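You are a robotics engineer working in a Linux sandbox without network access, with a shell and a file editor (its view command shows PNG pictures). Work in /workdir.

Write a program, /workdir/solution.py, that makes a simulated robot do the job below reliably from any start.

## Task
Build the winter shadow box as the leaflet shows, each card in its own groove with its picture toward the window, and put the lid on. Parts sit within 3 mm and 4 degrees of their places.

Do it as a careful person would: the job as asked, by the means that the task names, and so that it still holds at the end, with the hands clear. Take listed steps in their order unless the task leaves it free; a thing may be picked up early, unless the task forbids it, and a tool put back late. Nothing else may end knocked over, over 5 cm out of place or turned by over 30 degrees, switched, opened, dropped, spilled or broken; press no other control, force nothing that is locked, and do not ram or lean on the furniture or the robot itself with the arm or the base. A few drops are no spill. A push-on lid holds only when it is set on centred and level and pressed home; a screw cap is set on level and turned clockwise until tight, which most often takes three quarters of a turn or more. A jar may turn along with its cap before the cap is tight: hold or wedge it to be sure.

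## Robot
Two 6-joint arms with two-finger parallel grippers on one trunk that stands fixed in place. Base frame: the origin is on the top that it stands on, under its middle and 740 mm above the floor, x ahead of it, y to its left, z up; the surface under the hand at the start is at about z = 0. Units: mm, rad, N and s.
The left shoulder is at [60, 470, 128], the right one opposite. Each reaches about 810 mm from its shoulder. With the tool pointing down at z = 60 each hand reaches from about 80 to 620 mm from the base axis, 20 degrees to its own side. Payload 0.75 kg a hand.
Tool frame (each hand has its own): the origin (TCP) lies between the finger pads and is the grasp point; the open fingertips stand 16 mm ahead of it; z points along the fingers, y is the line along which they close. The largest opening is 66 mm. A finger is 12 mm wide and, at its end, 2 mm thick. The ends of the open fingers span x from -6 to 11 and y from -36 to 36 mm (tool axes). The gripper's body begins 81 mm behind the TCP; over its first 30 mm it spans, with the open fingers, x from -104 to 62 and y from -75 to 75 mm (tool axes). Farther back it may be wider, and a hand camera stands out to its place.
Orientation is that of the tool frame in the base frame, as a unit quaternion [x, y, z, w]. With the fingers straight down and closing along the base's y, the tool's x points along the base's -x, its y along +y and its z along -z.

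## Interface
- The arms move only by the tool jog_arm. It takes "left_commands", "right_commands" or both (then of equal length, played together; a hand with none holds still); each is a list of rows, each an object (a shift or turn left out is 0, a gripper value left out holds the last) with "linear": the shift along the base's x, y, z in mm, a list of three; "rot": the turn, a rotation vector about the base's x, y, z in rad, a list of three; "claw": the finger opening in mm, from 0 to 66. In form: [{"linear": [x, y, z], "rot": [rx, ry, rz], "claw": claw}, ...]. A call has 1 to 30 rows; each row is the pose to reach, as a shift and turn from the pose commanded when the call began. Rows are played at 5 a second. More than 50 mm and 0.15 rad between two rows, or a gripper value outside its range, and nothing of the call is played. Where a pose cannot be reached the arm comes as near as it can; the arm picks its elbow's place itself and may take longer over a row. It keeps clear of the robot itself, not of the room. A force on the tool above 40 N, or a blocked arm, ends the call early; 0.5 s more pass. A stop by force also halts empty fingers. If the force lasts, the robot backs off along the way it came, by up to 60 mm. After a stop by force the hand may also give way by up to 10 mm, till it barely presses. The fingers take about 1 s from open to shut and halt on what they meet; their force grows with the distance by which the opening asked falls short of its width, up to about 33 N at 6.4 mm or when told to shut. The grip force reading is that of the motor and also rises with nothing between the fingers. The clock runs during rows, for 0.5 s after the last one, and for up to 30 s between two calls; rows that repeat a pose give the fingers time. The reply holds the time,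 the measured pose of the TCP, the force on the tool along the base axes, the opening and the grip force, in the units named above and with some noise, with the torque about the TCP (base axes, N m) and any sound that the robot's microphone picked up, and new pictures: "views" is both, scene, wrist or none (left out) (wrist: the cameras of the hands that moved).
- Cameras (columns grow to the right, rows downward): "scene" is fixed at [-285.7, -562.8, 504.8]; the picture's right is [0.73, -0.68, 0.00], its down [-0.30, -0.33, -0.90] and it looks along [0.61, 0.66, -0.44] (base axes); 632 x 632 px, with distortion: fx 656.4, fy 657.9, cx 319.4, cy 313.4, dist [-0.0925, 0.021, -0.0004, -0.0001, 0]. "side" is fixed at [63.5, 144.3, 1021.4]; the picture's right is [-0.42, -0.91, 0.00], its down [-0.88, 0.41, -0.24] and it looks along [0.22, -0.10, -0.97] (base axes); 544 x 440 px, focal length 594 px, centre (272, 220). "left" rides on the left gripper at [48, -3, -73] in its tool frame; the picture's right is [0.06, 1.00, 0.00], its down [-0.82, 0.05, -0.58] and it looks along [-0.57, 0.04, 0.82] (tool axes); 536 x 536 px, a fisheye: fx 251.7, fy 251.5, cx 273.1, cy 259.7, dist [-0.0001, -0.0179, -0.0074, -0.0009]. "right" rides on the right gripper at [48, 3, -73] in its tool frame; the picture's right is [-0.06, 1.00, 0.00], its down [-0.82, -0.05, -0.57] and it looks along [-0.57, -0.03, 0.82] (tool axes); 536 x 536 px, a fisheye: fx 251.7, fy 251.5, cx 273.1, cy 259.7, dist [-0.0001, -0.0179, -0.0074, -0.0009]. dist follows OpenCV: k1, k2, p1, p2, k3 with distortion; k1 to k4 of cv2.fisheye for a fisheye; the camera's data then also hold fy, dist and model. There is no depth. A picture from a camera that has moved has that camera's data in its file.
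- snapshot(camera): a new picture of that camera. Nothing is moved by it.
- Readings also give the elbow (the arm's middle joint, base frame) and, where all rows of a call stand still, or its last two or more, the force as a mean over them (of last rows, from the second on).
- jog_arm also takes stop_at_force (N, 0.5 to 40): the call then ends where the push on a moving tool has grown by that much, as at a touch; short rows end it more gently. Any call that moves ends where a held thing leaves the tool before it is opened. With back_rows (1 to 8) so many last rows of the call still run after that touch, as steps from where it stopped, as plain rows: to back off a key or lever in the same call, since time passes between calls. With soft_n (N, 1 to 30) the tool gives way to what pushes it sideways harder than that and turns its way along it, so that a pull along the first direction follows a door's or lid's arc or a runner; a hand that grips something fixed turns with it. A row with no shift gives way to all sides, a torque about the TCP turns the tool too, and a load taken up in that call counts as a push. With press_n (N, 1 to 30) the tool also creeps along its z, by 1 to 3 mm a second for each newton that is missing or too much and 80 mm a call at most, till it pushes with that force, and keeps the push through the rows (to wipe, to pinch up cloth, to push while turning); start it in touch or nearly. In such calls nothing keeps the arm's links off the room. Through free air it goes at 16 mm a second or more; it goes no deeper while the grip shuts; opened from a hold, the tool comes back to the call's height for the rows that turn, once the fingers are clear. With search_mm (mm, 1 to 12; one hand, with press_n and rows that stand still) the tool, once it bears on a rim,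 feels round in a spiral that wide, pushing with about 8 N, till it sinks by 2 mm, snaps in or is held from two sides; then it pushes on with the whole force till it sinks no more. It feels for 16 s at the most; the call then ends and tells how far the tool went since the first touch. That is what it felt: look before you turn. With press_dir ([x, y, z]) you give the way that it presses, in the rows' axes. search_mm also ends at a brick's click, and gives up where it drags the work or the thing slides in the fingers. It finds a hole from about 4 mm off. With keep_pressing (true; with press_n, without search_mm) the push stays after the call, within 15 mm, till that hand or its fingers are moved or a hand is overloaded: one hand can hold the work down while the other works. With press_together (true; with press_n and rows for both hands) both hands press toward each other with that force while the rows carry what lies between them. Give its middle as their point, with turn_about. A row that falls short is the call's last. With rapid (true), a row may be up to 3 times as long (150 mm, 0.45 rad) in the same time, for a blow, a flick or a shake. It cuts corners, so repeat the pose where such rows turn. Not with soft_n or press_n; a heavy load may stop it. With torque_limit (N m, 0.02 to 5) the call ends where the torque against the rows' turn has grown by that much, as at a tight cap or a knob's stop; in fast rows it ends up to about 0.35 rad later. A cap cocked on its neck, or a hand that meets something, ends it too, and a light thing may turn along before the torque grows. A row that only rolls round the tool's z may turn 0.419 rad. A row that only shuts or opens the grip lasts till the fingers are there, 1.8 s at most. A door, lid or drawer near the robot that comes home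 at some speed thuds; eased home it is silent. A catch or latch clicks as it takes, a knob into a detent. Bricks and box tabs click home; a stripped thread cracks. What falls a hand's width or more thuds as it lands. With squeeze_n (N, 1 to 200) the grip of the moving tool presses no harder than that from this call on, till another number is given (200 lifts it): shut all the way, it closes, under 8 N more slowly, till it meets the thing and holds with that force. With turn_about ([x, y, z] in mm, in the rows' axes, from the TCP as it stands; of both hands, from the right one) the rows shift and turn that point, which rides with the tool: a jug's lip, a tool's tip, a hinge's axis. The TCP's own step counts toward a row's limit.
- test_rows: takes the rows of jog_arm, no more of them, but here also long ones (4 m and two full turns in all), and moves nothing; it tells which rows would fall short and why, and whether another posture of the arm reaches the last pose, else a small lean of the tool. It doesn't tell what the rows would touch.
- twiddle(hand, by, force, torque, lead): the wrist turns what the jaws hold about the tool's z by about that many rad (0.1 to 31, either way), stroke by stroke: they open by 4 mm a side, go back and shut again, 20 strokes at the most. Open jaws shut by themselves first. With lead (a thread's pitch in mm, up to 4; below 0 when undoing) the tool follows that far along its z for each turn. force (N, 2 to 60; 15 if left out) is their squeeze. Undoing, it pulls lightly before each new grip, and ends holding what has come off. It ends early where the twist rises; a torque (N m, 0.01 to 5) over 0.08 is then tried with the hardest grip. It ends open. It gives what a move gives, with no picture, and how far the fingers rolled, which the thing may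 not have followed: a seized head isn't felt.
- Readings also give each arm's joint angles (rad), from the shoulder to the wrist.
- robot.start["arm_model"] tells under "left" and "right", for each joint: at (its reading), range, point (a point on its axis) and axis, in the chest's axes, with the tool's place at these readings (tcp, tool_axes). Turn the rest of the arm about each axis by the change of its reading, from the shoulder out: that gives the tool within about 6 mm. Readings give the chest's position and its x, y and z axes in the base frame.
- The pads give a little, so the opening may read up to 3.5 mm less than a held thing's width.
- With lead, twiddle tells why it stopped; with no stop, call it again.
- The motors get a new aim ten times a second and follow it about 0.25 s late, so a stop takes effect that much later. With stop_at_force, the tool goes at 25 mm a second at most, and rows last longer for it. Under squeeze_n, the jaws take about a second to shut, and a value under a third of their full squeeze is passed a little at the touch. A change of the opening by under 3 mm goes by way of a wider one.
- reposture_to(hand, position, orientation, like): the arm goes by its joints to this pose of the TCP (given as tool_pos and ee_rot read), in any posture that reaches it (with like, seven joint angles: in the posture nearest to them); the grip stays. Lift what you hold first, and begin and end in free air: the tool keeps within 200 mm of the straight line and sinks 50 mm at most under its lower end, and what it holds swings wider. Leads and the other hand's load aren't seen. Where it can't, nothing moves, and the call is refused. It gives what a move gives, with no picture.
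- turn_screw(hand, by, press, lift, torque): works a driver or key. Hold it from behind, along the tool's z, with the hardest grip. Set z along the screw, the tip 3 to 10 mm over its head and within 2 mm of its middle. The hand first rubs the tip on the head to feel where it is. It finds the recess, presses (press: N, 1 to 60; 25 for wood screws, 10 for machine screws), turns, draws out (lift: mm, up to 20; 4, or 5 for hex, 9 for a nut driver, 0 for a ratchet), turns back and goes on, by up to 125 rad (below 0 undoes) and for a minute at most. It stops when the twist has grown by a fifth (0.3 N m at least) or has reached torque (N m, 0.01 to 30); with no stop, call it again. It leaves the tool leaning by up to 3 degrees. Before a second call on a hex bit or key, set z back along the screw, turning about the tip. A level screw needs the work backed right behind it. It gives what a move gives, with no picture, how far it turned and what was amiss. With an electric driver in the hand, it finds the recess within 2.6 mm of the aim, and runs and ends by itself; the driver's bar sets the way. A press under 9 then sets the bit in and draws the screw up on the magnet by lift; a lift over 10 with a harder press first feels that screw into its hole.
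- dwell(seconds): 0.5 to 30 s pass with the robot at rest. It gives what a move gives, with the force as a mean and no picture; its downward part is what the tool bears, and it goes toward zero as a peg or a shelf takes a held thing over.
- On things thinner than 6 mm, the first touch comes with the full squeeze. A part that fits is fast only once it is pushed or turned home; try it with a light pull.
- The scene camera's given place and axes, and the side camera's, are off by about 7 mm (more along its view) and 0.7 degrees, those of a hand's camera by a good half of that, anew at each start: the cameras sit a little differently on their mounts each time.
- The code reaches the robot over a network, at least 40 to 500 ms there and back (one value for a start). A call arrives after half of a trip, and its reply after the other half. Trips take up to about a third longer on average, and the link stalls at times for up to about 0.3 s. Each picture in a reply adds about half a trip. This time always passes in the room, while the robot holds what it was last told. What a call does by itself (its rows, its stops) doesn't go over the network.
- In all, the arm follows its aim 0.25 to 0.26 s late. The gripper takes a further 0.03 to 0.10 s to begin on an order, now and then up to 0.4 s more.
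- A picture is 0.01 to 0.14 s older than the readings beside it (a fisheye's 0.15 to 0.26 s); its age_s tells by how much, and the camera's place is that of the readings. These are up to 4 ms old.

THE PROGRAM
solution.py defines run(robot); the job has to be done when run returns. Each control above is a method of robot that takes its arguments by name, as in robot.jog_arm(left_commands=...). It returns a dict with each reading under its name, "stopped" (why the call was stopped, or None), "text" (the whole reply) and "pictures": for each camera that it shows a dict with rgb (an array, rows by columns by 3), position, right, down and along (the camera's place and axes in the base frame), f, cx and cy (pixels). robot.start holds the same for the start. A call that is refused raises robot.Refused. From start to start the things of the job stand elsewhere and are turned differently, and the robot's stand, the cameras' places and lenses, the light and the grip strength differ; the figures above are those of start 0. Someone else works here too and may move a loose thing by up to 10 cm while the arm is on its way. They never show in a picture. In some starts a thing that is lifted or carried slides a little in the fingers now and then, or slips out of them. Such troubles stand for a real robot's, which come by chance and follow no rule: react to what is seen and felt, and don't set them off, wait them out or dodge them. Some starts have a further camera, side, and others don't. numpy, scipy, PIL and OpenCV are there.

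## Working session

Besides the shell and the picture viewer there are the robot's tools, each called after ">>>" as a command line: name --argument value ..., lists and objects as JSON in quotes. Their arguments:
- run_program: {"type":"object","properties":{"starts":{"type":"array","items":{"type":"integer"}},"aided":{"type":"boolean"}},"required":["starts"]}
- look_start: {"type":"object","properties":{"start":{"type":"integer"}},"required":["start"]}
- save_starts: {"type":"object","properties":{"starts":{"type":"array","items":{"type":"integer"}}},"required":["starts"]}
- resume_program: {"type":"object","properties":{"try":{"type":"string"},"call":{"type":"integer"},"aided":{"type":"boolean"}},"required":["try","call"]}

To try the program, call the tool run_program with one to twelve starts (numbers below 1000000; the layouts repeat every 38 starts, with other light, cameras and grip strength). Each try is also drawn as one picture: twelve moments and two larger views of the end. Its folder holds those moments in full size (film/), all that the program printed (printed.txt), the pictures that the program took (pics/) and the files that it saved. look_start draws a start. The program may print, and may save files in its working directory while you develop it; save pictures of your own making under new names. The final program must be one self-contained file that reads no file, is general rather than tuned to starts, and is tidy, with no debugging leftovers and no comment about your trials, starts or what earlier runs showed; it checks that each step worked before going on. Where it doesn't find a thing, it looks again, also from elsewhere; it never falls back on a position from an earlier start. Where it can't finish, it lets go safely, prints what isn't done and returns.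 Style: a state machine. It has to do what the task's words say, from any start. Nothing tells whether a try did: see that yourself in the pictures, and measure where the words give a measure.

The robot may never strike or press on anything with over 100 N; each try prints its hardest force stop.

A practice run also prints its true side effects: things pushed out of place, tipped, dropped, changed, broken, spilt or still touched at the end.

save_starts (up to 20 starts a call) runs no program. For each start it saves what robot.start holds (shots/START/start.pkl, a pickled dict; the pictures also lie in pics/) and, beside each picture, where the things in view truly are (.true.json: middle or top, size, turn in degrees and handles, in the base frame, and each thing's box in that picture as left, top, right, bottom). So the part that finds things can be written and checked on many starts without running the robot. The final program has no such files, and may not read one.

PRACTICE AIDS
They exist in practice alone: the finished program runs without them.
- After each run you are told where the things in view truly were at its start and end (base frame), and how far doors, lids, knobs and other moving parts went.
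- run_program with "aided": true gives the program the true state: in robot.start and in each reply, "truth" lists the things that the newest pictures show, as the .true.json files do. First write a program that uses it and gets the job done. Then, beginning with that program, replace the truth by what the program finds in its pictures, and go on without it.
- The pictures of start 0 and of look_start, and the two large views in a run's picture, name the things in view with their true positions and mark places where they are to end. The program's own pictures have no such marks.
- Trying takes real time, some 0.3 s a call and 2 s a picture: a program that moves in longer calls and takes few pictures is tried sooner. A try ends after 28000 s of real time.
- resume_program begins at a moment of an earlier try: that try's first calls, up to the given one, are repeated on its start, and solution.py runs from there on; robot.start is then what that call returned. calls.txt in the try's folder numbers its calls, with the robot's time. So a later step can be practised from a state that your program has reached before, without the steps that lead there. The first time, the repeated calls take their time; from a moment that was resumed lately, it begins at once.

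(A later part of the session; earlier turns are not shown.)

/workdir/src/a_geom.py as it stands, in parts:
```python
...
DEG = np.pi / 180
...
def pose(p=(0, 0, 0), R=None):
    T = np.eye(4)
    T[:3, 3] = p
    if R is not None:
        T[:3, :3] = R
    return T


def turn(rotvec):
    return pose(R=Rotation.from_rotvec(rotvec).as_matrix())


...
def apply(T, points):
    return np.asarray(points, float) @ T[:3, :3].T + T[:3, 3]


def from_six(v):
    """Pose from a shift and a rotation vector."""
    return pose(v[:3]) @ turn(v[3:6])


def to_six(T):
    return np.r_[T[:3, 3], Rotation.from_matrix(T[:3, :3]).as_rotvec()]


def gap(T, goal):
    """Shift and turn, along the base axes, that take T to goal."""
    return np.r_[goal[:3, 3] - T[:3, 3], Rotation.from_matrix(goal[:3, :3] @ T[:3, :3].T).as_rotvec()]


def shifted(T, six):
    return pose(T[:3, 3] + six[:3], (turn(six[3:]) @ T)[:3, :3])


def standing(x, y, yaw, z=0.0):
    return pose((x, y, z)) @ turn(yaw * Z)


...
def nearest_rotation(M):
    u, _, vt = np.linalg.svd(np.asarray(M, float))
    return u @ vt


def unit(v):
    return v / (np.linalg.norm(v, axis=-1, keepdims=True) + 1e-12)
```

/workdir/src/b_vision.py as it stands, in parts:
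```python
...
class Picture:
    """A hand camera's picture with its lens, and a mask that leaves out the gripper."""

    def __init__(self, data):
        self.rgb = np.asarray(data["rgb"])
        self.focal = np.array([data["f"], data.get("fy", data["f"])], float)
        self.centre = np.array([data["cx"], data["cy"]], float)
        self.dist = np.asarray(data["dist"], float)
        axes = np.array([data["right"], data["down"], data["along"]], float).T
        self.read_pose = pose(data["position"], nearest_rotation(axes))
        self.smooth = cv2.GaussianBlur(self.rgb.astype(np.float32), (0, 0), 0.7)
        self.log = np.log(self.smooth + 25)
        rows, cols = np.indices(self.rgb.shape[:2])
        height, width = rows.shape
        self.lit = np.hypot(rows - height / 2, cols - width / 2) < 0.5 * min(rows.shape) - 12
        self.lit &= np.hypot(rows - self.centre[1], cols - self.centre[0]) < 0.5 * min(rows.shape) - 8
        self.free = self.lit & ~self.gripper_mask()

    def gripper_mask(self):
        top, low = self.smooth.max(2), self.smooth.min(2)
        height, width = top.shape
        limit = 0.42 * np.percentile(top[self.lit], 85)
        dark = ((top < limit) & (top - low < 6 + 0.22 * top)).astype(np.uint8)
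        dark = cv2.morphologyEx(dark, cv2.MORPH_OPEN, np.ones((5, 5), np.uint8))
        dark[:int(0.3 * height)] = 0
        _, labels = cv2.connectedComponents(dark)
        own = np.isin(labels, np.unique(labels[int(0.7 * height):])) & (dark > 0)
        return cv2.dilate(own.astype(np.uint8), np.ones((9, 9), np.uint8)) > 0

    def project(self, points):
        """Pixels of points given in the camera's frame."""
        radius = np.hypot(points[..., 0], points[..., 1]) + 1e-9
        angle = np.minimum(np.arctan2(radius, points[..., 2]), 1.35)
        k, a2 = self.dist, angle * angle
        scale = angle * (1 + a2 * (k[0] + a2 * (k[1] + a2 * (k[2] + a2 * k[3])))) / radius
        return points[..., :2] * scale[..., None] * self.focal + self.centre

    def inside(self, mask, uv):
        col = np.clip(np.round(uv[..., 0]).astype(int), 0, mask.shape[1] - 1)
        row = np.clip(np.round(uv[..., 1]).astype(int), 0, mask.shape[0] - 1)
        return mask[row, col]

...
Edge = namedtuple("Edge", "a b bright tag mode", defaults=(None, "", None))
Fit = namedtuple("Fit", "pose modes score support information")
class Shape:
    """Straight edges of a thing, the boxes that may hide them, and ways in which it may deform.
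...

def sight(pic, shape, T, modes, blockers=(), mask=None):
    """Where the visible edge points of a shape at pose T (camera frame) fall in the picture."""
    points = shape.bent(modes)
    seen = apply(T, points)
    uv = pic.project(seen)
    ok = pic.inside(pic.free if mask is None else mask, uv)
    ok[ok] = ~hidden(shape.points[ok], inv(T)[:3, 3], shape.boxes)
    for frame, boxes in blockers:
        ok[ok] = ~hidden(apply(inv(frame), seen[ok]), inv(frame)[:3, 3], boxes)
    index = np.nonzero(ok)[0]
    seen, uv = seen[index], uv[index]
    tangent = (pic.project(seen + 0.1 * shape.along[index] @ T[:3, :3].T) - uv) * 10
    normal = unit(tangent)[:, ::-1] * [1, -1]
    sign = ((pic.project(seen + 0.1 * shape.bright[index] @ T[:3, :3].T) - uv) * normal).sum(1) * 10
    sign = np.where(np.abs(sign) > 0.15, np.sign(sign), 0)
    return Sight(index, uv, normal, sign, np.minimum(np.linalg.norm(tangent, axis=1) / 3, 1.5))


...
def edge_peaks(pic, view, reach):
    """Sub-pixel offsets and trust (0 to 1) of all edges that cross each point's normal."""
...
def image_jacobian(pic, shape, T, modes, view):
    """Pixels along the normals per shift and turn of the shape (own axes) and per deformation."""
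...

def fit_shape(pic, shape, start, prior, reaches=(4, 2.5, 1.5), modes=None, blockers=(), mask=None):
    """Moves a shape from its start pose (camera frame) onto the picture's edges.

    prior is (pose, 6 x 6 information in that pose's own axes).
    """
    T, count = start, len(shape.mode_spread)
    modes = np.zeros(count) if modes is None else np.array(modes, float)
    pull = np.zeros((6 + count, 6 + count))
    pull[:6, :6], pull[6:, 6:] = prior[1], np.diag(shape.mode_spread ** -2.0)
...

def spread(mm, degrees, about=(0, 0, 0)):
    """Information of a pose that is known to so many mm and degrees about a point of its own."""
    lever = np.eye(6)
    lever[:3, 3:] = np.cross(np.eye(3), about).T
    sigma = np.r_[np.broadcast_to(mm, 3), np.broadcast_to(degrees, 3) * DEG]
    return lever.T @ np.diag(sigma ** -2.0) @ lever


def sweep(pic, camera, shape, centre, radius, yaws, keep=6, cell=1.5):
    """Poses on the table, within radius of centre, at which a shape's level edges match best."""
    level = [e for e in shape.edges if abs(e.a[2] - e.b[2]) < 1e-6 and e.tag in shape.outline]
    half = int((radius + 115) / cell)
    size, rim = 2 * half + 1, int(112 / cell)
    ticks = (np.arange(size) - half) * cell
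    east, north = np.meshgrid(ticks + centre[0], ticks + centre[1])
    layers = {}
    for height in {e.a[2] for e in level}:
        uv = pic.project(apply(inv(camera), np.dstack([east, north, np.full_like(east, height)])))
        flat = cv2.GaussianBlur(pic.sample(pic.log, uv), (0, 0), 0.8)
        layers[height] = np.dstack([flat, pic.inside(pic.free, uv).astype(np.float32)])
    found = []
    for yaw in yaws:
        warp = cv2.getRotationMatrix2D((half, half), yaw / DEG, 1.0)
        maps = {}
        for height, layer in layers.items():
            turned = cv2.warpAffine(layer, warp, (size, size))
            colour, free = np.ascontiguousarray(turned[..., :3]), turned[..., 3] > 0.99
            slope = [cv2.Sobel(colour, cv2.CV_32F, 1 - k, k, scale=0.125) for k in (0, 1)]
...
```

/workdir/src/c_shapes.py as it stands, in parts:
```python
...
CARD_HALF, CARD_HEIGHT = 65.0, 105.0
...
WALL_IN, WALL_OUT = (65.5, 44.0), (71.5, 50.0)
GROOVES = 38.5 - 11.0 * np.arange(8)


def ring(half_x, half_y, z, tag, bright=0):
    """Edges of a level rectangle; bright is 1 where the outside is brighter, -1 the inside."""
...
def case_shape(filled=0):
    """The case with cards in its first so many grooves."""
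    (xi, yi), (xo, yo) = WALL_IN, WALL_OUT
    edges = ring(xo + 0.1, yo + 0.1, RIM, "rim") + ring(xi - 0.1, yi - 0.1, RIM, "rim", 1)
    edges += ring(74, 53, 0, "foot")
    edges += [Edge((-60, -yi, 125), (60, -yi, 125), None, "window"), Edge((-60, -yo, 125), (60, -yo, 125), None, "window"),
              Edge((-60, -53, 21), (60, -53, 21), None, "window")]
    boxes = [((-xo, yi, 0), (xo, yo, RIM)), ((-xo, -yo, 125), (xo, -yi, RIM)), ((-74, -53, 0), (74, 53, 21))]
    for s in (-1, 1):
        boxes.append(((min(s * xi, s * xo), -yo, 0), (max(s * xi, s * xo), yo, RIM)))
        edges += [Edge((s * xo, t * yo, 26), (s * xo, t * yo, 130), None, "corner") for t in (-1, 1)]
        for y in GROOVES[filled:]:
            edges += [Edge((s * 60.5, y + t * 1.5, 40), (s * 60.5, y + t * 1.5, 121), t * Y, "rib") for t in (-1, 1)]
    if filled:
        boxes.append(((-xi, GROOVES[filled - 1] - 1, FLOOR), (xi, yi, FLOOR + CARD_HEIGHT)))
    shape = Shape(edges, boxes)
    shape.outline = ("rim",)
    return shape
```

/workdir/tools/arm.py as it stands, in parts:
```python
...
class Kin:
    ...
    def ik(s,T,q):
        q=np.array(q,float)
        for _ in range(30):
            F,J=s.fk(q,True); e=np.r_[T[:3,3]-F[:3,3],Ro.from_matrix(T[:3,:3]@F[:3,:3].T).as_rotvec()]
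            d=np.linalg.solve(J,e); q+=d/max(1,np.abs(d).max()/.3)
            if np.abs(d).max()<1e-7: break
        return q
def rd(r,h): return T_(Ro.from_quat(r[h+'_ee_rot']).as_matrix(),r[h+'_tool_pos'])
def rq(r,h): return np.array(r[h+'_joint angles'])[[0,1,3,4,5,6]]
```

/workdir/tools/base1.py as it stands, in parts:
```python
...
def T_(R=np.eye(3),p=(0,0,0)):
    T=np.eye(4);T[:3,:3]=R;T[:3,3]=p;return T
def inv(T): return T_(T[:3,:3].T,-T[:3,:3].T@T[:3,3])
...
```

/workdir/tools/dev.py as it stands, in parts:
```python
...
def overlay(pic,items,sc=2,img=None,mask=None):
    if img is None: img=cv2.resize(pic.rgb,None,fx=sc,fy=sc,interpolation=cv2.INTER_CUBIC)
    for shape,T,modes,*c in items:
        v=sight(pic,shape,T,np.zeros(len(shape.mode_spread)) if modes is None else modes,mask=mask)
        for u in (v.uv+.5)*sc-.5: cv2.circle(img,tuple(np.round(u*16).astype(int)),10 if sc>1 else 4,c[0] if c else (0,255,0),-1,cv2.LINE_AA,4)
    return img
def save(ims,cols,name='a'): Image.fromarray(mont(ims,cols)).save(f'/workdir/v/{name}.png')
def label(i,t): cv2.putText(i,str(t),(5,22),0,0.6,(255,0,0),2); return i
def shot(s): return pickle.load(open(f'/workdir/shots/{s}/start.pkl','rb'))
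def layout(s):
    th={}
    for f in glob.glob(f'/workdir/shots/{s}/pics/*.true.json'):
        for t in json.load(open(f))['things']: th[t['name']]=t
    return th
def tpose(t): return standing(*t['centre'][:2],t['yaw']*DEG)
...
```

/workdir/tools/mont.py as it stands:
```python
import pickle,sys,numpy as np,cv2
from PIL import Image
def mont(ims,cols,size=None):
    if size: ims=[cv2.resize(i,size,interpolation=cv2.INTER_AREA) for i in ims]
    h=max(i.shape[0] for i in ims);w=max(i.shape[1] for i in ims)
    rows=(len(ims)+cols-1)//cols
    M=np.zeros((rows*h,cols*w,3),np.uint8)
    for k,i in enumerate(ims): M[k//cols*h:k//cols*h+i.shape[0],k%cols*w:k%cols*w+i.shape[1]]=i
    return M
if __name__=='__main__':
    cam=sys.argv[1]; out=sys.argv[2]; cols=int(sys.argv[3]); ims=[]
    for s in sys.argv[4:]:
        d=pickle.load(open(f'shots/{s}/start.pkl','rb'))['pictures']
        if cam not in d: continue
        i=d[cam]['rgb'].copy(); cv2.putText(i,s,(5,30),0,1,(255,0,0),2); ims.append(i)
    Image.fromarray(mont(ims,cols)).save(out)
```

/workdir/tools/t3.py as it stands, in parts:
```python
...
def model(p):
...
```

```bash
cd /workdir; cat > tools/f4.py <<'EOF'
from dev import *
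from arm import *
for s in (0,):
    L=pickle.load(open(f'/workdir/runs/006_start{s}/log.pkl','rb'))
    K=Kin(L[0]['arm_model']['left'])
    prev=None;pq=None
    for r in L[2:54]:
        q=rq(r,'left'); c=K.ik(T_(r['cmd']['left'][1],r['cmd']['left'][0]),q)
        if prev is not None: print(f"{r['tag']:6s}{r['t']:5.1f}",((c-prev)*1e3).round().astype(int),((q-pq)*1e3).round().astype(int),'e',((c-q)*1e3).round().astype(int),(np.array(r['left_tool_pos'])-r['cmd']['left'][0]).round(1))
        prev=c;pq=q
    print(L[5]['text'])
EOF
cd tools; python3 f4.py
```

```text
zero    7.4 [0 0 0 0 0 0] [0 0 0 0 0 0] e [ 10  -1   3 -17 -10   5] [-0.2  1.2  0.6]
zero    8.3 [0 0 0 0 0 0] [ 0  2 -2  0  0  0] e [ 10  -3   5 -17 -10   5] [-0.2  1.1  0.8]
zero    9.2 [0 0 0 0 0 0] [0 0 0 0 0 0] e [ 10  -3   5 -17 -10   5] [-0.1  1.   0.9]
zero   10.1 [0 0 0 0 0 0] [ 0  0 -1  0  0  0] e [ 10  -3   6 -17 -10   5] [0.  0.9 1. ]
zero   11.0 [0 0 0 0 0 0] [0 0 0 0 0 0] e [ 10  -3   6 -17 -10   5] [0.  0.9 1. ]
zero   11.9 [0 0 0 0 0 0] [0 0 0 0 2 0] e [ 10  -3   6 -17 -12   5] [0.  0.7 0.9]
zero   12.8 [0 0 0 0 0 0] [0 0 0 0 0 0] e [ 10  -3   6 -17 -12   5] [0.  0.7 0.9]
zero   13.7 [0 0 0 0 0 0] [ 0  0 -2  0  0  0] e [ 10  -3   8 -17 -12   5] [0.1 0.6 1. ]
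zero   14.6 [0 0 0 0 0 0] [0 1 0 0 0 0] e [ 10  -4   8 -17 -12   5] [0.1 0.6 1. ]
zero   15.4 [0 0 0 0 0 0] [0 0 0 0 0 0] e [ 10  -4   8 -17 -12   5] [0.1 0.5 1. ]
zero4  17.1 [0 0 0 0 0 0] [0 0 0 0 0 0] e [ 10  -4   8 -17 -12   5] [0.2 0.5 1. ]
zero4  18.8 [0 0 0 0 0 0] [ 0  0 -2  0  0  0] e [ 10  -4  10 -17 -12   5] [0.2 0.4 1. ]
zero4  20.5 [0 0 0 0 0 0] [0 0 0 0 0 0] e [ 10  -4  10 -17 -12   5] [0.3 0.4 0.9]
zero4  22.2 [0 0 0 0 0 0] [0 0 0 0 0 0] e [ 10  -4  10 -17 -12   5] [0.3 0.4 0.9]
zero4  24.0 [0 0 0 0 0 0] [0 2 0 0 0 0] e [ 10  -6  10 -17 -12   5] [0.3 0.3 0.8]
zero4  25.8 [0 0 0 0 0 0] [0 0 0 0 2 0] e [ 10  -6  10 -17 -14   5] [0.4 0.3 0.7]
hold3  27.3 [ 0 -1  8  0 -7  0] [ 0  0  0  0 -2  0] e [ 10  -7  18 -17 -19   5] [0.3 0.3 2.5]
hold3  28.8 [ 0 -1  8  0 -7  0] [  0   0  11   0 -10   0] e [ 10  -8  15 -17 -16   5] [0.6 0.1 1.2]
hold3  30.4 [ 0 -1  8  0 -7  0] [ 0  0  6  0 -6  0] e [ 10  -9  17 -17 -17   5] [ 0.5 -0.2  0.8]
hold3  31.8 [ 0 -1  8  0 -7  0] [ 0  0 13  0 -8  0] e [ 10  -9  12 -17 -16   5] [ 0.3  0.2 -0.4]
hold3  33.3 [ 0 -1  8  0 -7  0] [ 0  0  8  0 -9  0] e [ 10 -10  11 -17 -14   5] [-0.1 -0.2 -1.2]
hold3  34.8 [ 0 -1  8  0 -7  0] [ 0  0  9  0 -7  0] e [ 10 -11  10 -17 -14   5] [ 0.3 -0.2 -1.5]
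hold3  36.2 [ 0 -1  8  0 -7  0] [ 0  0  5  0 -5  0] e [ 10 -11  13 -17 -16   5] [ 0.2 -0.4 -1.4]
hold3  37.7 [ 0 -1  7  0 -7  0] [ 0  0  9  0 -7  0] e [ 10 -12  11 -17 -16   5] [ 0.2  0.  -2. ]
hold3  39.2 [ 0 -1  7  0 -7  0] [ 0  0  5  0 -7  0] e [ 10 -12  13 -17 -16   5] [ 0.5 -0.4 -1.6]
hold3  40.7 [ 0  0  7  0 -7  0] [ 0  0  2  0 -4  0] e [ 10 -13  19 -17 -19   5] [ 0.6 -0.7  0.1]
hold3  42.2 [ 0  0  7  0 -7  0] [ 0  0 11  0 -8  0] e [ 10 -13  15 -17 -17   5] [ 0.5 -0.8 -1. ]
hold3  43.7 [ 0  0  7  0 -7  0] [ 2  0  8  0 -7  0] e [  8 -14  14 -17 -17   5] [ 0.3 -0.7 -1.6]
hold3  45.1 [ 0  0  7  0 -7  0] [ 0  0  6  0 -7  0] e [  8 -14  15 -17 -17   5] [ 0.4 -0.4 -1.1]
hold3  46.6 [ 0  0  7  0 -7  0] [ 0  0 10  0 -9  0] e [  8 -14  12 -17 -15   5] [ 0.2 -0.4 -2.1]
tiny   48.4 [ 0  0  7  0 -7  0] [ 0  0  4  0 -5  0] e [  8 -14  15 -17 -17   5] [ 0.2 -0.8 -1.3]
tiny   50.1 [ 0  0  7  0 -7  0] [ 0  0 10  0 -9  0] e [  8 -15  12 -17 -14   5] [ 0.3 -0.7 -2.4]
tiny   51.9 [ 0  0  7  0 -7  0] [ 0 -2  5  0 -4  0] e [  8 -13  14 -17 -17   5] [-0.2 -0.3 -1.8]
tiny   53.5 [ 0  0  7  0 -7  0] [ 0  0  9  0 -8  0] e [  8 -13  12 -17 -16   5] [-0.1 -0.4 -2.4]
tiny   55.2 [ 0  0  7  0 -7  0] [ 0  0 12  0 -9 -2] e [  8 -13   6 -17 -13   7] [-0.3  0.2 -3.7]
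tiny   56.9 [ 0  0  7  0 -7  0] [ 0  0  5  0 -7 -2] e [  8 -13   8 -17 -13   9] [-0.2  0.3 -3.5]
tiny   58.6 [ 0  0  7  0 -7  0] [ 0  0  2  0 -3  0] e [  8 -13  13 -17 -17   9] [ 0.  -0.1 -1.7]
tiny   60.4 [ 0  0  6  0 -7  0] [ 0  0  2  0 -4  0] e [  8 -13  17 -17 -19   9] [ 0.1 -0.4 -0.2]
tiny   62.0 [ 0  0  6  0 -7  0] [ 0  0 10  0 -9  0] e [  8 -12  13 -17 -17   9] [ 0.  -0.2 -1.1]
tiny   63.7 [ 0  0  6  0 -7  0] [ 0  0  2  0 -5  0] e [  8 -12  18 -17 -18   9] [ 0.3 -0.8  0.2]
one    64.7 [ 0  0  6  0 -7  0] [ 0  0 11  0 -9  0] e [  8 -12  13 -17 -16   9] [ 0.3 -0.4 -1. ]
one    65.5 [ 0  0  6  0 -7  0] [ 0  0  1  0 -3  0] e [  8 -12  18 -17 -20   9] [ 0.4 -0.7  0.6]
one    66.4 [ 0  0  6  0 -7  0] [ 0  0 11  0 -7  0] e [  8 -11  14 -17 -19   9] [ 0.2 -0.1 -0.3]
one    67.3 [ 0  0  6  0 -7  0] [ 0  0 10  0 -9  0] e [  8 -11  10 -17 -17   9] [-0.2  0.5 -1.6]
one    68.2 [ 0  0  6  0 -6  0] [ 0  0  5  0 -7  0] e [  8 -10  11 -17 -16   9] [-0.2  0.1 -1. ]
one    69.1 [ 0  0  6  0 -6  0] [ 0  0  6  0 -7  0] e [  8 -10  11 -17 -16   9] [ 0.2 -0.1 -0.6]
one    70.0 [ 0  1  6  0 -6  0] [ 0  0  8  0 -7  0] e [  8  -9   9 -17 -15   9] [-0.5  0.6 -1.2]
one    70.9 [ 0  1  6  0 -6  0] [ 0  0  7  0 -7  0] e [  8  -9   7 -17 -14   9] [-0.5  0.5 -1.3]
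one    71.7 [ 0  1  6  0 -6  0] [ 0 -1  7  0 -8  0] e [  8  -7   6 -17 -13   9] [-0.4  0.5 -1.4]
one    72.6 [ 0  1  6  0 -6  0] [ 0  0  4  0 -6  0] e [  8  -6   8 -17 -13   9] [-0.3  0.5 -0.6]
       74.2 [   0   13 -296    0  283    0] [   1    8 -285    0  274    5] e [  7  -2  -3 -17  -4   4] [-1.1  0.4 -1.4]
t: 9.2
left_tool_pos: [262.9, 98.0, 245.9]
left_ee_rot: [0.706, 0.708, -0.007, -0.006]
left_force: [-5.7, 8.3, -6.0]
left_mean force: [-5.37, 8.83, -5.94]
left_wrist_torque: [-0.18, -0.15, 0.05]
left_width: 66.0
left_grasp_force: 0.1
left_joint angles: [1.063, 0.236, 0.0, 1.204, 0.017, 1.71, -0.504]
left_elbow: [122.1, 358.1, 405.9]
right_tool_pos: [281.9, -300.4, 282.1]
right_ee_rot: [0.0, 1.0, 0.0, -0.006]
right_force: [6.4, 4.9, 3.7]
right_mean force: [4.92, 4.62, 3.46]
right_wrist_torque: [-0.19, 0.15, -0.04]
right_width: 66.0
right_grasp_force: 0.1
right_joint angles: [0.648, -0.244, 0.0, 1.653, 0.009, 1.744, 0.649]
right_elbow: [48.0, -479.0, 434.0]
left joints allow a turn about the tool's z of: [2.443, -3.491]
chest position: [-0.0, -0.0, 127.8]
chest axes: [[1.0, 0.0, 0.0], [0.0, 1.0, 0.0], [0.0, 0.0, 1.0]]
```

```bash
cd /workdir; python3 - <<'EOF'
s=open('src/a_geom.py').read()
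s=s.replace('''def turn(rotvec):
    return pose(R=Rotation.from_rotvec(rotvec).as_matrix())
''','''def turn(rotvec):
    return pose(R=cv2.Rodrigues(np.array(rotvec, float))[0])
''')
s=s.replace('''def standing(''','''def between(T, goal, part):
    return shifted(T, part * gap(T, goal))


def raised(T, height):
    return pose(height * Z) @ T


def about(point, rotvec):
    """A turn about a point."""
    return pose(point) @ turn(rotvec) @ pose(-np.asarray(point, float))


def adjoint(T):
    """Takes a small shift and turn in T's own axes to the axes that T is given in."""
    A = np.kron(np.eye(2), T[:3, :3])
    A[:3, 3:] = np.cross(T[:3, 3], T[:3, :3].T).T
    return A


def standing(''')
open('src/a_geom.py','w').write(s)
EOF
cat > src/d_chain.py <<'EOF'


# ------------------------------------------------------------------ kinematics

JOINTS = [0, 1, 3, 4, 5, 6]
WRIST = 200.0


class Chain:
    """The joints of one arm, from the model that the robot gives."""

    def __init__(self, model, chest):
        self.zero = np.array(model["at"])[JOINTS]
        self.points = apply(chest, np.array(model["point"])[JOINTS])
        self.axes = unit(np.array(model["axis"])[JOINTS] @ chest[:3, :3].T)
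        self.limits = np.array(model["range"])[JOINTS]
        self.tool = chest @ pose(model["tcp"], nearest_rotation(np.array(model["tool_axes"]).T))
        self.shoulder = self.points[1]
        self.wrist = apply(self.tool, (0, 0, -WRIST))
        self.span = np.linalg.norm(np.diff([self.shoulder, self.points[2], self.wrist], axis=0), axis=1).sum()

    def links(self, q):
        frames = [np.eye(4)]
        for point, axis, angle in zip(self.points, self.axes, q - self.zero):
            step = turn(axis * angle)
            step[:3, 3] = point - step[:3, :3] @ point
            frames.append(frames[-1] @ step)
        return np.array(frames)

    def forward(self, q):
        return self.links(q)[6] @ self.tool

    def jacobian(self, q):
        """The tool's pose, and its shift and turn along the base axes per turn of each joint."""
        frames = self.links(q)
        T = frames[6] @ self.tool
        axes = np.einsum("nij,nj->ni", frames[:6, :3, :3], self.axes)
        points = np.einsum("nij,nj->ni", frames[:6, :3, :3], self.points) + frames[:6, :3, 3]
        return T, np.vstack([np.cross(axes, T[:3, 3] - points).T, axes.T])

    def inverse(self, goal, seed=None):
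        """Joints that reach goal, near seed or else in the usual posture; None if there are none."""
        wrist = apply(goal, (0, 0, -WRIST)) - self.shoulder
        if np.linalg.norm(wrist) > self.span - 2:
            return None
        q = self.usual(goal, wrist) if seed is None else np.array(seed, float)
        for _ in range(25):
            T, J = self.jacobian(q)
            step = np.linalg.solve(J, gap(T, goal))
            q += step / max(1, np.abs(step).max() / 0.4)
            if np.abs(step).max() < 1e-5:
                if seed is None:
                    q[[3, 5]] = (q[[3, 5]] + np.pi) % (2 * np.pi) - np.pi
                return q
        return None

    def usual(self, goal, wrist):
        home = self.wrist - self.shoulder
        q = self.zero.copy()
        q[0] += np.arctan2(home[0] * wrist[1] - home[1] * wrist[0], home[:2] @ wrist[:2]) * self.axes[0, 2]
        T = self.forward(q)
        q[5] += np.arctan2(goal[:3, 0] @ T[:3, 1], goal[:3, 0] @ T[:3, 0]) * (self.axes[5] @ self.tool[:3, 2])
        return q

    def room(self, q):
        """How far the joints are from their ends, a stretched elbow and a straight wrist (rad)."""
        stretch = np.linalg.norm(apply(self.links(q)[3], self.wrist) - self.shoulder) / self.span
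        return min((q - self.limits[:, 0]).min(), (self.limits[:, 1] - q).min(),
                   2 * np.arccos(min(stretch, 1)) - 0.15, q[4] - 0.2)
EOF
cat > tools/g1.py <<'EOF'
from dev import *
def grip(e,t,o,depth=9):
    t*=DEG
    R=np.array([[np.cos(t)*e,0,-np.sin(t)],[0,-e,0],[-np.sin(t)*e,0,-np.cos(t)]]).T
    return pose((e*o,0,105-depth),R)@pose((-2,0,-16))
st=shot(0); C={h:Chain(st['arm_model'][h],pose((0,0,128))) for h in('left','right')}
print(C['left'].span,np.linalg.det(grip(1,20,30)))
def room(h,T):
    q=C[h].inverse(T); return -1 if q is None else C[h].room(q)
def staged(h,card,G,e,z):
    return max(room(h,raised(card,z)@about((e*65,0,0),e*a*DEG*Y)@G) for a in(4,15,25))
ORDER='foil sky mountain forest village snowman tree arch'.split()
OPT=[(0,32),(10,25),(20,20),(-10,50),(20,45),(30,45)]
def lay(s):
    return layout(s)
rng=np.random.default_rng(0)
for s in range(38):
    th=lay(s); W=tpose(th['shadow box case']); out=[]
    if len(sys.argv)>1: a=rng.uniform(0,6.28); W=pose((80*np.cos(a),80*np.sin(a),0))@W
    for k,n in enumerate(ORDER):
        c=th[n+' card']; A=raised(tpose(c),8); B=W@pose((0,GROOVES[k],22)); res=None
        put={};pick={}
        for t,o in OPT:
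            for h in C:
                for e in(1,-1):
                    G=grip(e,t,o); key=(h,e,t,o)
                    put[key]=min(room(h,B@G),room(h,raised(B,120)@about((e*65,0,0),e*4*DEG*Y)@G),staged(h,B,G,e,135))
                    pick[key]=min(room(h,A@G),room(h,raised(A,35)@G),staged(h,A,G,e,145)) if put[key]>.1 else -1
        ok=[k_ for k_ in put if pick[k_]>.1]
        if ok: res='%s%+d/%d/%d'%(ok[0][0][0],*ok[0][1:])
        else:
            ok=[k_ for k_ in put if put[k_]>.1]; res='HO['+' '.join(sorted({'%s%+d'%(k_[0][0],k_[1]) for k_ in ok}))+']'
        out.append(res)
    print(s,' '.join(f'{o:11s}' for o in out))
EOF
cd tools; time python3 g1.py
```

```text
605.8240669692796 1.0
0 l+1/0/32    HO[l+1 l-1 r-1] l+1/0/32    HO[l+1 l-1 r-1] l+1/0/32    HO[l+1 l-1 r-1] HO[l+1 l-1 r-1] l+1/0/32   
1 l+1/0/32    l-1/0/32    l-1/0/32    HO[l+1 l-1] l+1/0/32    l-1/0/32    l-1/0/32    l+1/0/32   
2 l+1/0/32    l-1/10/25   l+1/0/32    l-1/20/20   l+1/0/32    l-1/0/32    l-1/10/25   l+1/0/32   
3 l+1/0/32    l-1/0/32    l+1/0/32    l-1/0/32    l-1/0/32    l-1/0/32    l-1/0/32    l-1/0/32   
4 l+1/0/32    l-1/10/25   l+1/0/32    l-1/20/20   l+1/0/32    l-1/0/32    l-1/10/25   l+1/0/32   
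5 l+1/0/32    l-1/10/25   l+1/0/32    l-1/10/25   l+1/0/32    l-1/0/32    l-1/10/25   l+1/0/32   
6 l-1/0/32    l-1/0/32    l-1/0/32    l-1/0/32    l-1/0/32    l+1/0/32    l+1/0/32    l+1/0/32   
7 l+1/0/32    l+1/0/32    l+1/0/32    l+1/0/32    l+1/0/32    l+1/0/32    l+1/0/32    l+1/0/32   
8 l+1/0/32    HO[l+1 r-1] l+1/0/32    HO[l+1 r-1] l+1/0/32    HO[l+1 r-1] HO[l+1 r-1] l+1/0/32   
9 l-1/0/32    l-1/10/25   l-1/0/32    l-1/20/20   l+1/0/32    l-1/0/32    l-1/10/25   l+1/0/32   
10 l+1/0/32    l-1/0/32    l+1/0/32    l-1/20/20   l+1/0/32    l-1/0/32    l-1/0/32    l+1/0/32   
11 l+1/0/32    l-1/0/32    l+1/0/32    l-1/10/25   l+1/0/32    l-1/0/32    l-1/10/25   l+1/0/32   
12 l+1/0/32    l-1/0/32    l+1/0/32    l-1/0/32    l+1/0/32    l-1/0/32    l-1/0/32    l+1/0/32   
13 l+1/0/32    l-1/10/25   l+1/0/32    l-1/20/20   l+1/0/32    l-1/10/25   l-1/10/25   l+1/0/32   
14 l+1/0/32    HO[l+1]     l+1/0/32    HO[l+1]     l+1/0/32    HO[l+1]     HO[l+1]     l+1/0/32   
15 l+1/0/32    l-1/0/32    l+1/0/32    l-1/0/32    l+1/0/32    l-1/0/32    l-1/0/32    l+1/0/32   
16 l+1/0/32    l-1/0/32    l+1/0/32    l-1/0/32    l+1/0/32    l-1/0/32    l-1/0/32    l+1/0/32   
17 l+1/0/32    l-1/0/32    l+1/0/32    l-1/10/25   l+1/0/32    l-1/0/32    l-1/0/32    l+1/0/32   
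18 l+1/0/32    l-1/0/32    l+1/0/32    HO[l+1 l-1] l+1/0/32    l-1/-10/50  HO[l+1 l-1] l+1/0/32   
19 l+1/0/32    l-1/0/32    l+1/0/32    l-1/0/32    l+1/0/32    l-1/0/32    l-1/0/32    l+1/0/32   
20 l+1/0/32    l-1/0/32    l-1/0/32    l-1/20/20   l+1/0/32    l-1/0/32    l-1/10/25   l+1/0/32   
21 l+1/0/32    l-1/0/32    l+1/0/32    l-1/20/20   l+1/0/32    l-1/0/32    l-1/10/25   l+1/0/32   
22 l+1/0/32    r+1/30/45   l-1/0/32    l-1/10/25   l+1/0/32    l-1/0/32    l-1/10/25   l+1/0/32   
23 l+1/0/32    l-1/0/32    l+1/0/32    l-1/0/32    l+1/0/32    l-1/0/32    l-1/0/32    l-1/0/32   
24 l+1/0/32    l-1/10/25   l-1/0/32    l-1/20/20   l+1/0/32    l-1/10/25   l-1/20/20   l-1/0/32   
25 l+1/0/32    l-1/20/20   l+1/0/32    HO[l+1 l-1] l+1/0/32    l-1/10/25   l-1/20/45   l+1/0/32   
26 l+1/0/32    l-1/0/32    l+1/0/32    l-1/0/32    l+1/0/32    l-1/0/32    l-1/0/32    l+1/0/32   
27 l-1/0/32    l-1/10/25   l-1/0/32    l-1/20/20   l+1/0/32    l-1/0/32    l-1/10/25   l-1/0/32   
28 l+1/0/32    l-1/0/32    l+1/0/32    l-1/0/32    l+1/0/32    l-1/0/32    l-1/0/32    l+1/0/32   
29 l-1/0/32    l-1/0/32    l+1/0/32    l-1/20/20   l+1/0/32    l-1/0/32    l-1/10/25   l+1/0/32   
30 l-1/0/32    l-1/10/25   l+1/0/32    r+1/10/25   l+1/0/32    l-1/10/25   l-1/10/25   l+1/0/32   
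31 l-1/0/32    l-1/10/25   l-1/0/32    l-1/20/20   l-1/0/32    l-1/0/32    l-1/10/25   l-1/0/32   
32 l+1/0/32    r+1/30/45   l+1/0/32    HO[l+1 l-1] l+1/0/32    l-1/0/32    l-1/10/25   l+1/0/32   
33 l+1/0/32    l-1/10/25   l+1/0/32    l-1/20/20   l+1/0/32    l-1/0/32    l-1/10/25   l+1/0/32   
34 l-1/0/32    l-1/10/25   l-1/0/32    l-1/20/20   l-1/0/32    l-1/0/32    l-1/10/25   l-1/0/32   
35 l+1/0/32    l-1/0/32    l+1/0/32    l-1/0/32    l+1/0/32    l-1/0/32    l-1/0/32    l+1/0/32   
36 l+1/0/32    r+1/30/45   l+1/0/32    HO[l+1 l-1] l+1/0/32    HO[l+1 l-1] HO[l+1 l-1] l+1/0/32   
37 l+1/0/32    l-1/10/25   l-1/0/32    l-1/20/20   l+1/0/32    l-1/0/32    l-1/10/25   l+1/0/32   
real	0m25.516s
user	0m25.520s
sys	0m0.080s
```

```bash
cd /workdir; python3 - <<'EOF'
s=open('src/b_vision.py').read()
a=s.index('        self.free = self.lit & ~self.gripper_mask()'); b=s.index('    def project(')
s=s[:a]+'''        self.free = self.lit

    def leave_out(self, outlines):
        """Takes polygons, given in the camera's frame, out of the free part of the picture."""
        covered = np.zeros(self.lit.shape, np.uint8)
        for corners in outlines:
            ends = np.roll(corners, -1, axis=0)
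            dense = np.linspace(corners, ends, 30, axis=1).reshape(-1, 3)
            cv2.fillPoly(covered, [np.round(self.project(dense)).astype(np.int32)], 1)
        self.free = self.lit & (cv2.dilate(covered, np.ones((9, 9), np.uint8)) == 0)

'''+s[b:]
s=s.replace('''with its lens, and a mask that leaves out the gripper.''','''with its lens, and a mask of the part that shows the room.''')
s=s.replace("self.smooth = cv2.GaussianBlur(self.rgb.astype(np.float32), (0, 0), 0.7)\n        self.log = np.log(self.smooth + 25)","self.log = np.log(cv2.GaussianBlur(self.rgb.astype(np.float32), (0, 0), 0.7) + 25)")
s=s.replace("def sight(pic, shape, T, modes, blockers=(), mask=None):","def sight(pic, shape, T, modes, blockers=()):")
s=s.replace("pic.inside(pic.free if mask is None else mask, uv)","pic.inside(pic.free, uv)")
a=s.index('def fit_shape('); b=s.index('def spread(')
s=s[:a]+'''def fit_shape(pic, shape, start, modes, prior, reaches=(3, 2, 1.5), blockers=()):
    """Moves a shape from its start pose (camera frame) onto the picture's edges.

    prior is (pose, 6 x 6 information in that pose's own axes). The fit's information is
    what the edges alone tell about the pose.
    """
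    T, count = start, len(shape.mode_spread)
    pull = np.zeros((6 + count, 6 + count))
    pull[:6, :6], pull[6:, 6:] = prior[1], np.diag(shape.mode_spread ** -2.0)
    for reach in (*reaches, None):
        view = sight(pic, shape, T, modes, blockers)
        if len(view.index) < 8:
            return Fit(T, modes, 0.0, {}, np.zeros((6, 6)))
        found, trust = edge_peaks(pic, view, reach or 1.5)
        if reach is None:
            break
        J = image_jacobian(pic, shape, T, modes, view)
        away, step = np.r_[to_six(inv(prior[0]) @ T), modes], np.zeros(6 + count)
        for width in reach * np.array([0.7, 0.55, 0.45, 0.35, 0.3, 0.3]):
            liking = trust * np.exp(-0.5 * ((found - (J @ step)[:, None]) / width) ** 2)
            best = liking.argmax(1)[:, None]
            target = np.take_along_axis(found, best, 1)[:, 0]
            weight = np.take_along_axis(liking, best, 1)[:, 0] * view.weight / (0.5 + width) ** 2
            total = J.T @ (J * weight[:, None]) + pull
            step = np.linalg.solve(total, J.T @ (weight * target) - pull @ away)
        T, modes = T @ from_six(step), modes + step[6:]
    match = (trust * np.exp(-0.5 * (found / 0.7) ** 2)).max(1) * view.weight
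    tags = shape.tags[view.index]
    support = {tag: (match[tags == tag].sum(), view.weight[tags == tag].sum()) for tag in set(tags)}
    information = np.linalg.inv(np.linalg.inv(total)[:6, :6]) - prior[1]
    return Fit(T, modes, match.sum() / (view.weight.sum() + 10), support, information)


def likely_poses(pic, shape, start, modes, covariance, blockers=(), keep=3):
    """Starts for a fit: poses and deformations near start under which many edges are met."""
    view = sight(pic, shape, start, modes, blockers)
    if len(view.index) < 8:
        return []
    J = image_jacobian(pic, shape, start, modes, view)
    root = np.zeros((J.shape[1],) * 2)
    root[:6, :6], root[6:, 6:] = np.linalg.cholesky(covariance), np.diag(shape.mode_spread)
    wander = np.linalg.norm(J @ root, axis=1)
    reach = int(np.clip(2.5 * np.percentile(wander, 80), 4, 24))
    found, trust = edge_peaks(pic, view, reach)
    trust = (trust * view.weight[:, None]).astype(np.float32)
    dice, rows = np.random.default_rng(0), np.arange(len(J))
    tries = dice.normal(size=(1500, len(root)))
    for blur in (2.5, 1.8, 1.3, 1.0, 0.8):
        bell = np.exp(-0.5 * (np.arange(-14, 15) * 0.5 / blur) ** 2)
        table = np.pad(np.max([np.roll(trust, k - 14, 1) * b for k, b in enumerate(bell) if b > 0.05], 0), ((0, 0), (1, 1)))
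        moves = (tries @ (J @ root).T).astype(np.float32)
        columns = np.clip(2 * (moves + reach) + 1.5, 0, table.shape[1] - 1).astype(int)
        worth = table[rows, columns].sum(1) / view.weight.sum() - 0.002 * (tries ** 2).sum(1)
        leaders = []
        for i in np.argsort(-worth)[:300]:
            if len(leaders) < 4 * keep and all(np.abs(moves[i] - moves[j]).mean() > 1.0 for j in leaders):
                leaders.append(i)
        narrow = np.linalg.inv((J @ root).T @ (J @ root) / (len(J) * (0.5 * blur) ** 2) + 4 * np.eye(len(root)))
        jitter = dice.normal(size=(len(leaders), 80, len(root))) @ np.linalg.cholesky(narrow).T
        jitter[:, 0] = 0
        best, tries = tries[leaders], (tries[leaders][:, None] + jitter).reshape(-1, len(root))
    return [(start @ from_six(step), modes + step[6:]) for step in best[:keep] @ root.T]


def best_fit(pic, shape, start, modes, information, blockers=()):
    """The best of several fits within what information leaves open round start."""
    starts = [(start, modes)] + likely_poses(pic, shape, start, modes, np.linalg.inv(information), blockers)
    return max((fit_shape(pic, shape, T, bend, (start, information), blockers=blockers) for T, bend in starts),
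               key=lambda fit: fit.score)


'''+s[b:]
s=s.replace('''def sweep(pic, camera, shape, centre, radius, yaws, keep=6, cell=1.5):
    """Poses on the table, within radius of centre, at which a shape's level edges match best."""
    level = [e for e in shape.edges if abs(e.a[2] - e.b[2]) < 1e-6 and e.tag in shape.outline]
''','''def sweep(pic, camera, level, centre, radius, yaws, keep=4, cell=2.5):
    """Poses on the table, within radius of centre, at which some level edges match best."""
''')
open('src/b_vision.py','w').write(s)

s=open('src/c_shapes.py').read()
s=s.replace('''    shape = Shape(edges, boxes)
    shape.outline = ("rim",)
    return shape
''','''    return Shape(edges, boxes)


def rack_shape(stocked):
    """A rack with cards in the slots that are stocked; the lean of each card is a deformation."""
    (xr, yr, top), edges = RACK, []
    boxes = [((-xr, -yr, 0), (xr, yr, top))]
    for k, y in enumerate(SLOTS):
        def lean(points, k=k):
            shifts = np.zeros((len(points), len(SLOTS), 3))
            shifts[:, k, 1] = (points[:, 2] - PIVOT) / (SLOT_FLOOR + CARD_HEIGHT - PIVOT)
            return shifts

        high = SLOT_FLOOR + CARD_HEIGHT
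        for s in (-1, 1):
            if stocked[k]:
                edges.append(Edge((-CARD_HALF, y + s, high), (CARD_HALF, y + s, high), None, f"top{k}", lean))
                edges += [Edge((t * CARD_HALF, y + s, top + 3), (t * CARD_HALF, y + s, high), None, "side", lean)
                          for t in (-1, 1)]
            else:
                edges.append(Edge((-CARD_HALF, y + 1.3 * s, top), (CARD_HALF, y + 1.3 * s, top), s * Y, f"slot{k}"))
        if stocked[k]:
            boxes.append(((-CARD_HALF, y - 1, SLOT_FLOOR), (CARD_HALF, y + 1, high)))
    edges += ring(xr, yr, top, "block") + ring(xr, yr, 0, "foot")
    return Shape(edges, boxes, [3.0] * len(SLOTS))


def lid_shape():
    (xl, yl, top), (radius, high) = LID, KNOB
    rim = [(radius * np.cos(a), radius * np.sin(a), high) for a in np.linspace(0, 2 * np.pi, 25)]
    edges = ring(xl, yl, top, "plate") + [Edge(a, b, None, "knob") for a, b in zip(rim, rim[1:])]
    return Shape(edges, [((-0.8 * radius, -0.8 * radius, top), (0.8 * radius, 0.8 * radius, high))], spacing=2.5)


def finger_corners(width, side):
    """Tool frame: a finger's root, the two ends of its tip, and a point on its back."""
    return np.array([(-16.4, 1.0, -55), (-2.3, 0.3, 16), (6.4, 0.3, 16), (6.4, 1.7, 16), (9.9, 21.6, -12)]) \\
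        * [1, side, 1] + [0, side * width / 2, 0]


def finger_shape(width):
    edges = []
    for side in (-1, 1):
        root, tip, nose, nail, back = finger_corners(width, side)
        edges += [Edge(root, tip, -side * Y, "inner"), Edge(tip, nose, -side * Y, "tip"), Edge(nail, back, side * Y, "back")]
    return Shape(edges, spacing=1.2)


def gripper_outlines(width):
    """Polygons in the tool frame that cover the gripper as its camera sees it."""
    outlines = [np.array([(-50, -300, -70), (-50, 300, -70), (-50, 300, -100), (-50, -300, -100)], float)]
    for side in (-1, 1):
        rest = np.array([(12, 29, -22), (16, 24, -28), (16, 300, -28), (-19, 300, -75), (-19, 1, -75)])
        outlines.append(np.vstack([finger_corners(width, side), rest * [1, side, 1] + [0, side * width / 2, 0]]))
    return outlines
''')
s=s.replace('''GROOVES = 38.5 - 11.0 * np.arange(8)
''','''GROOVES = 38.5 - 11.0 * np.arange(8)
RACK, SLOTS, SLOT_FLOOR, PIVOT = (73.0, 76.0, 20.0), (-60.0, -20.0, 20.0, 60.0), 8.0, 14.0
LID, KNOB = (74.0, 53.0, 14.0), (12.5, 34.0)
''')
open('src/c_shapes.py','w').write(s)
s=open('tools/dev.py').read()
s=s.replace(",mask=mask)",")")
open('tools/dev.py','w').write(s)
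EOF
cat > tools/g2.py <<'EOF'
from dev import *
from arm import rd
def handeye(pic,M,w):
    T=inv(M); info=adjoint(inv(T)).T@spread(3,0.5)@adjoint(inv(T))
    info=spread(3,0.5,about=M[:3,3])
    return best_fit(pic,finger_shape(w),T,np.zeros(0),info)
if __name__=='__main__':
    out=[];ims=[];t0=time.time()
    for s in range(38):
        st=shot(s)
        for h in('left','right'):
            pic=Picture(st['pictures'][h]); M=inv(rd(st,h))@pic.read_pose
            f=handeye(pic,M,66); out.append(np.r_[f.score,to_six(inv(M)@inv(f.pose))*[1,1,1,57,57,57]])
            if f.score<.62 or s==0:
                im=overlay(pic,[(finger_shape(66),f.pose,None)],sc=1); pic.leave_out([apply(f.pose,o) for o in gripper_outlines(66)]); im[~pic.free]//=2; im[~pic.free,0]+=60
                ims.append(label(im,f'{s} {h} {f.score:.2f}'))
    out=np.array(out); print(time.time()-t0,np.sort(out[:,0]),out.mean(0),out.std(0),np.abs(out).max(0))
    save(ims[:6],3)
EOF
cd tools; python3 g2.py
```

```text
4.113016605377197 [0.75 0.76 0.77 0.78 0.79 0.79 0.8  0.8  0.8  0.8  0.8  0.8  0.81 0.81 0.81 0.81 0.81 0.81 0.81 0.82 0.82 0.82 0.82 0.82 0.82 0.82 0.82 0.82 0.82 0.82 0.82 0.82 0.82 0.83 0.83 0.83 0.83 0.83 0.83
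 0.83 0.83 0.83 0.83 0.83 0.83 0.84 0.84 0.84 0.84 0.84 0.84 0.84 0.84 0.84 0.84 0.84 0.84 0.84 0.85 0.85 0.85 0.85 0.85 0.85 0.85 0.85 0.85 0.85 0.85 0.85 0.85 0.86 0.86 0.87 0.87 0.87] [ 0.83  0.16  2.24 -1.27  0.48  0.1   0.06] [0.02 1.74 2.45 3.55 0.33 0.58 0.28] [0.87 3.7  8.09 8.03 1.32 1.55 1.05]
```

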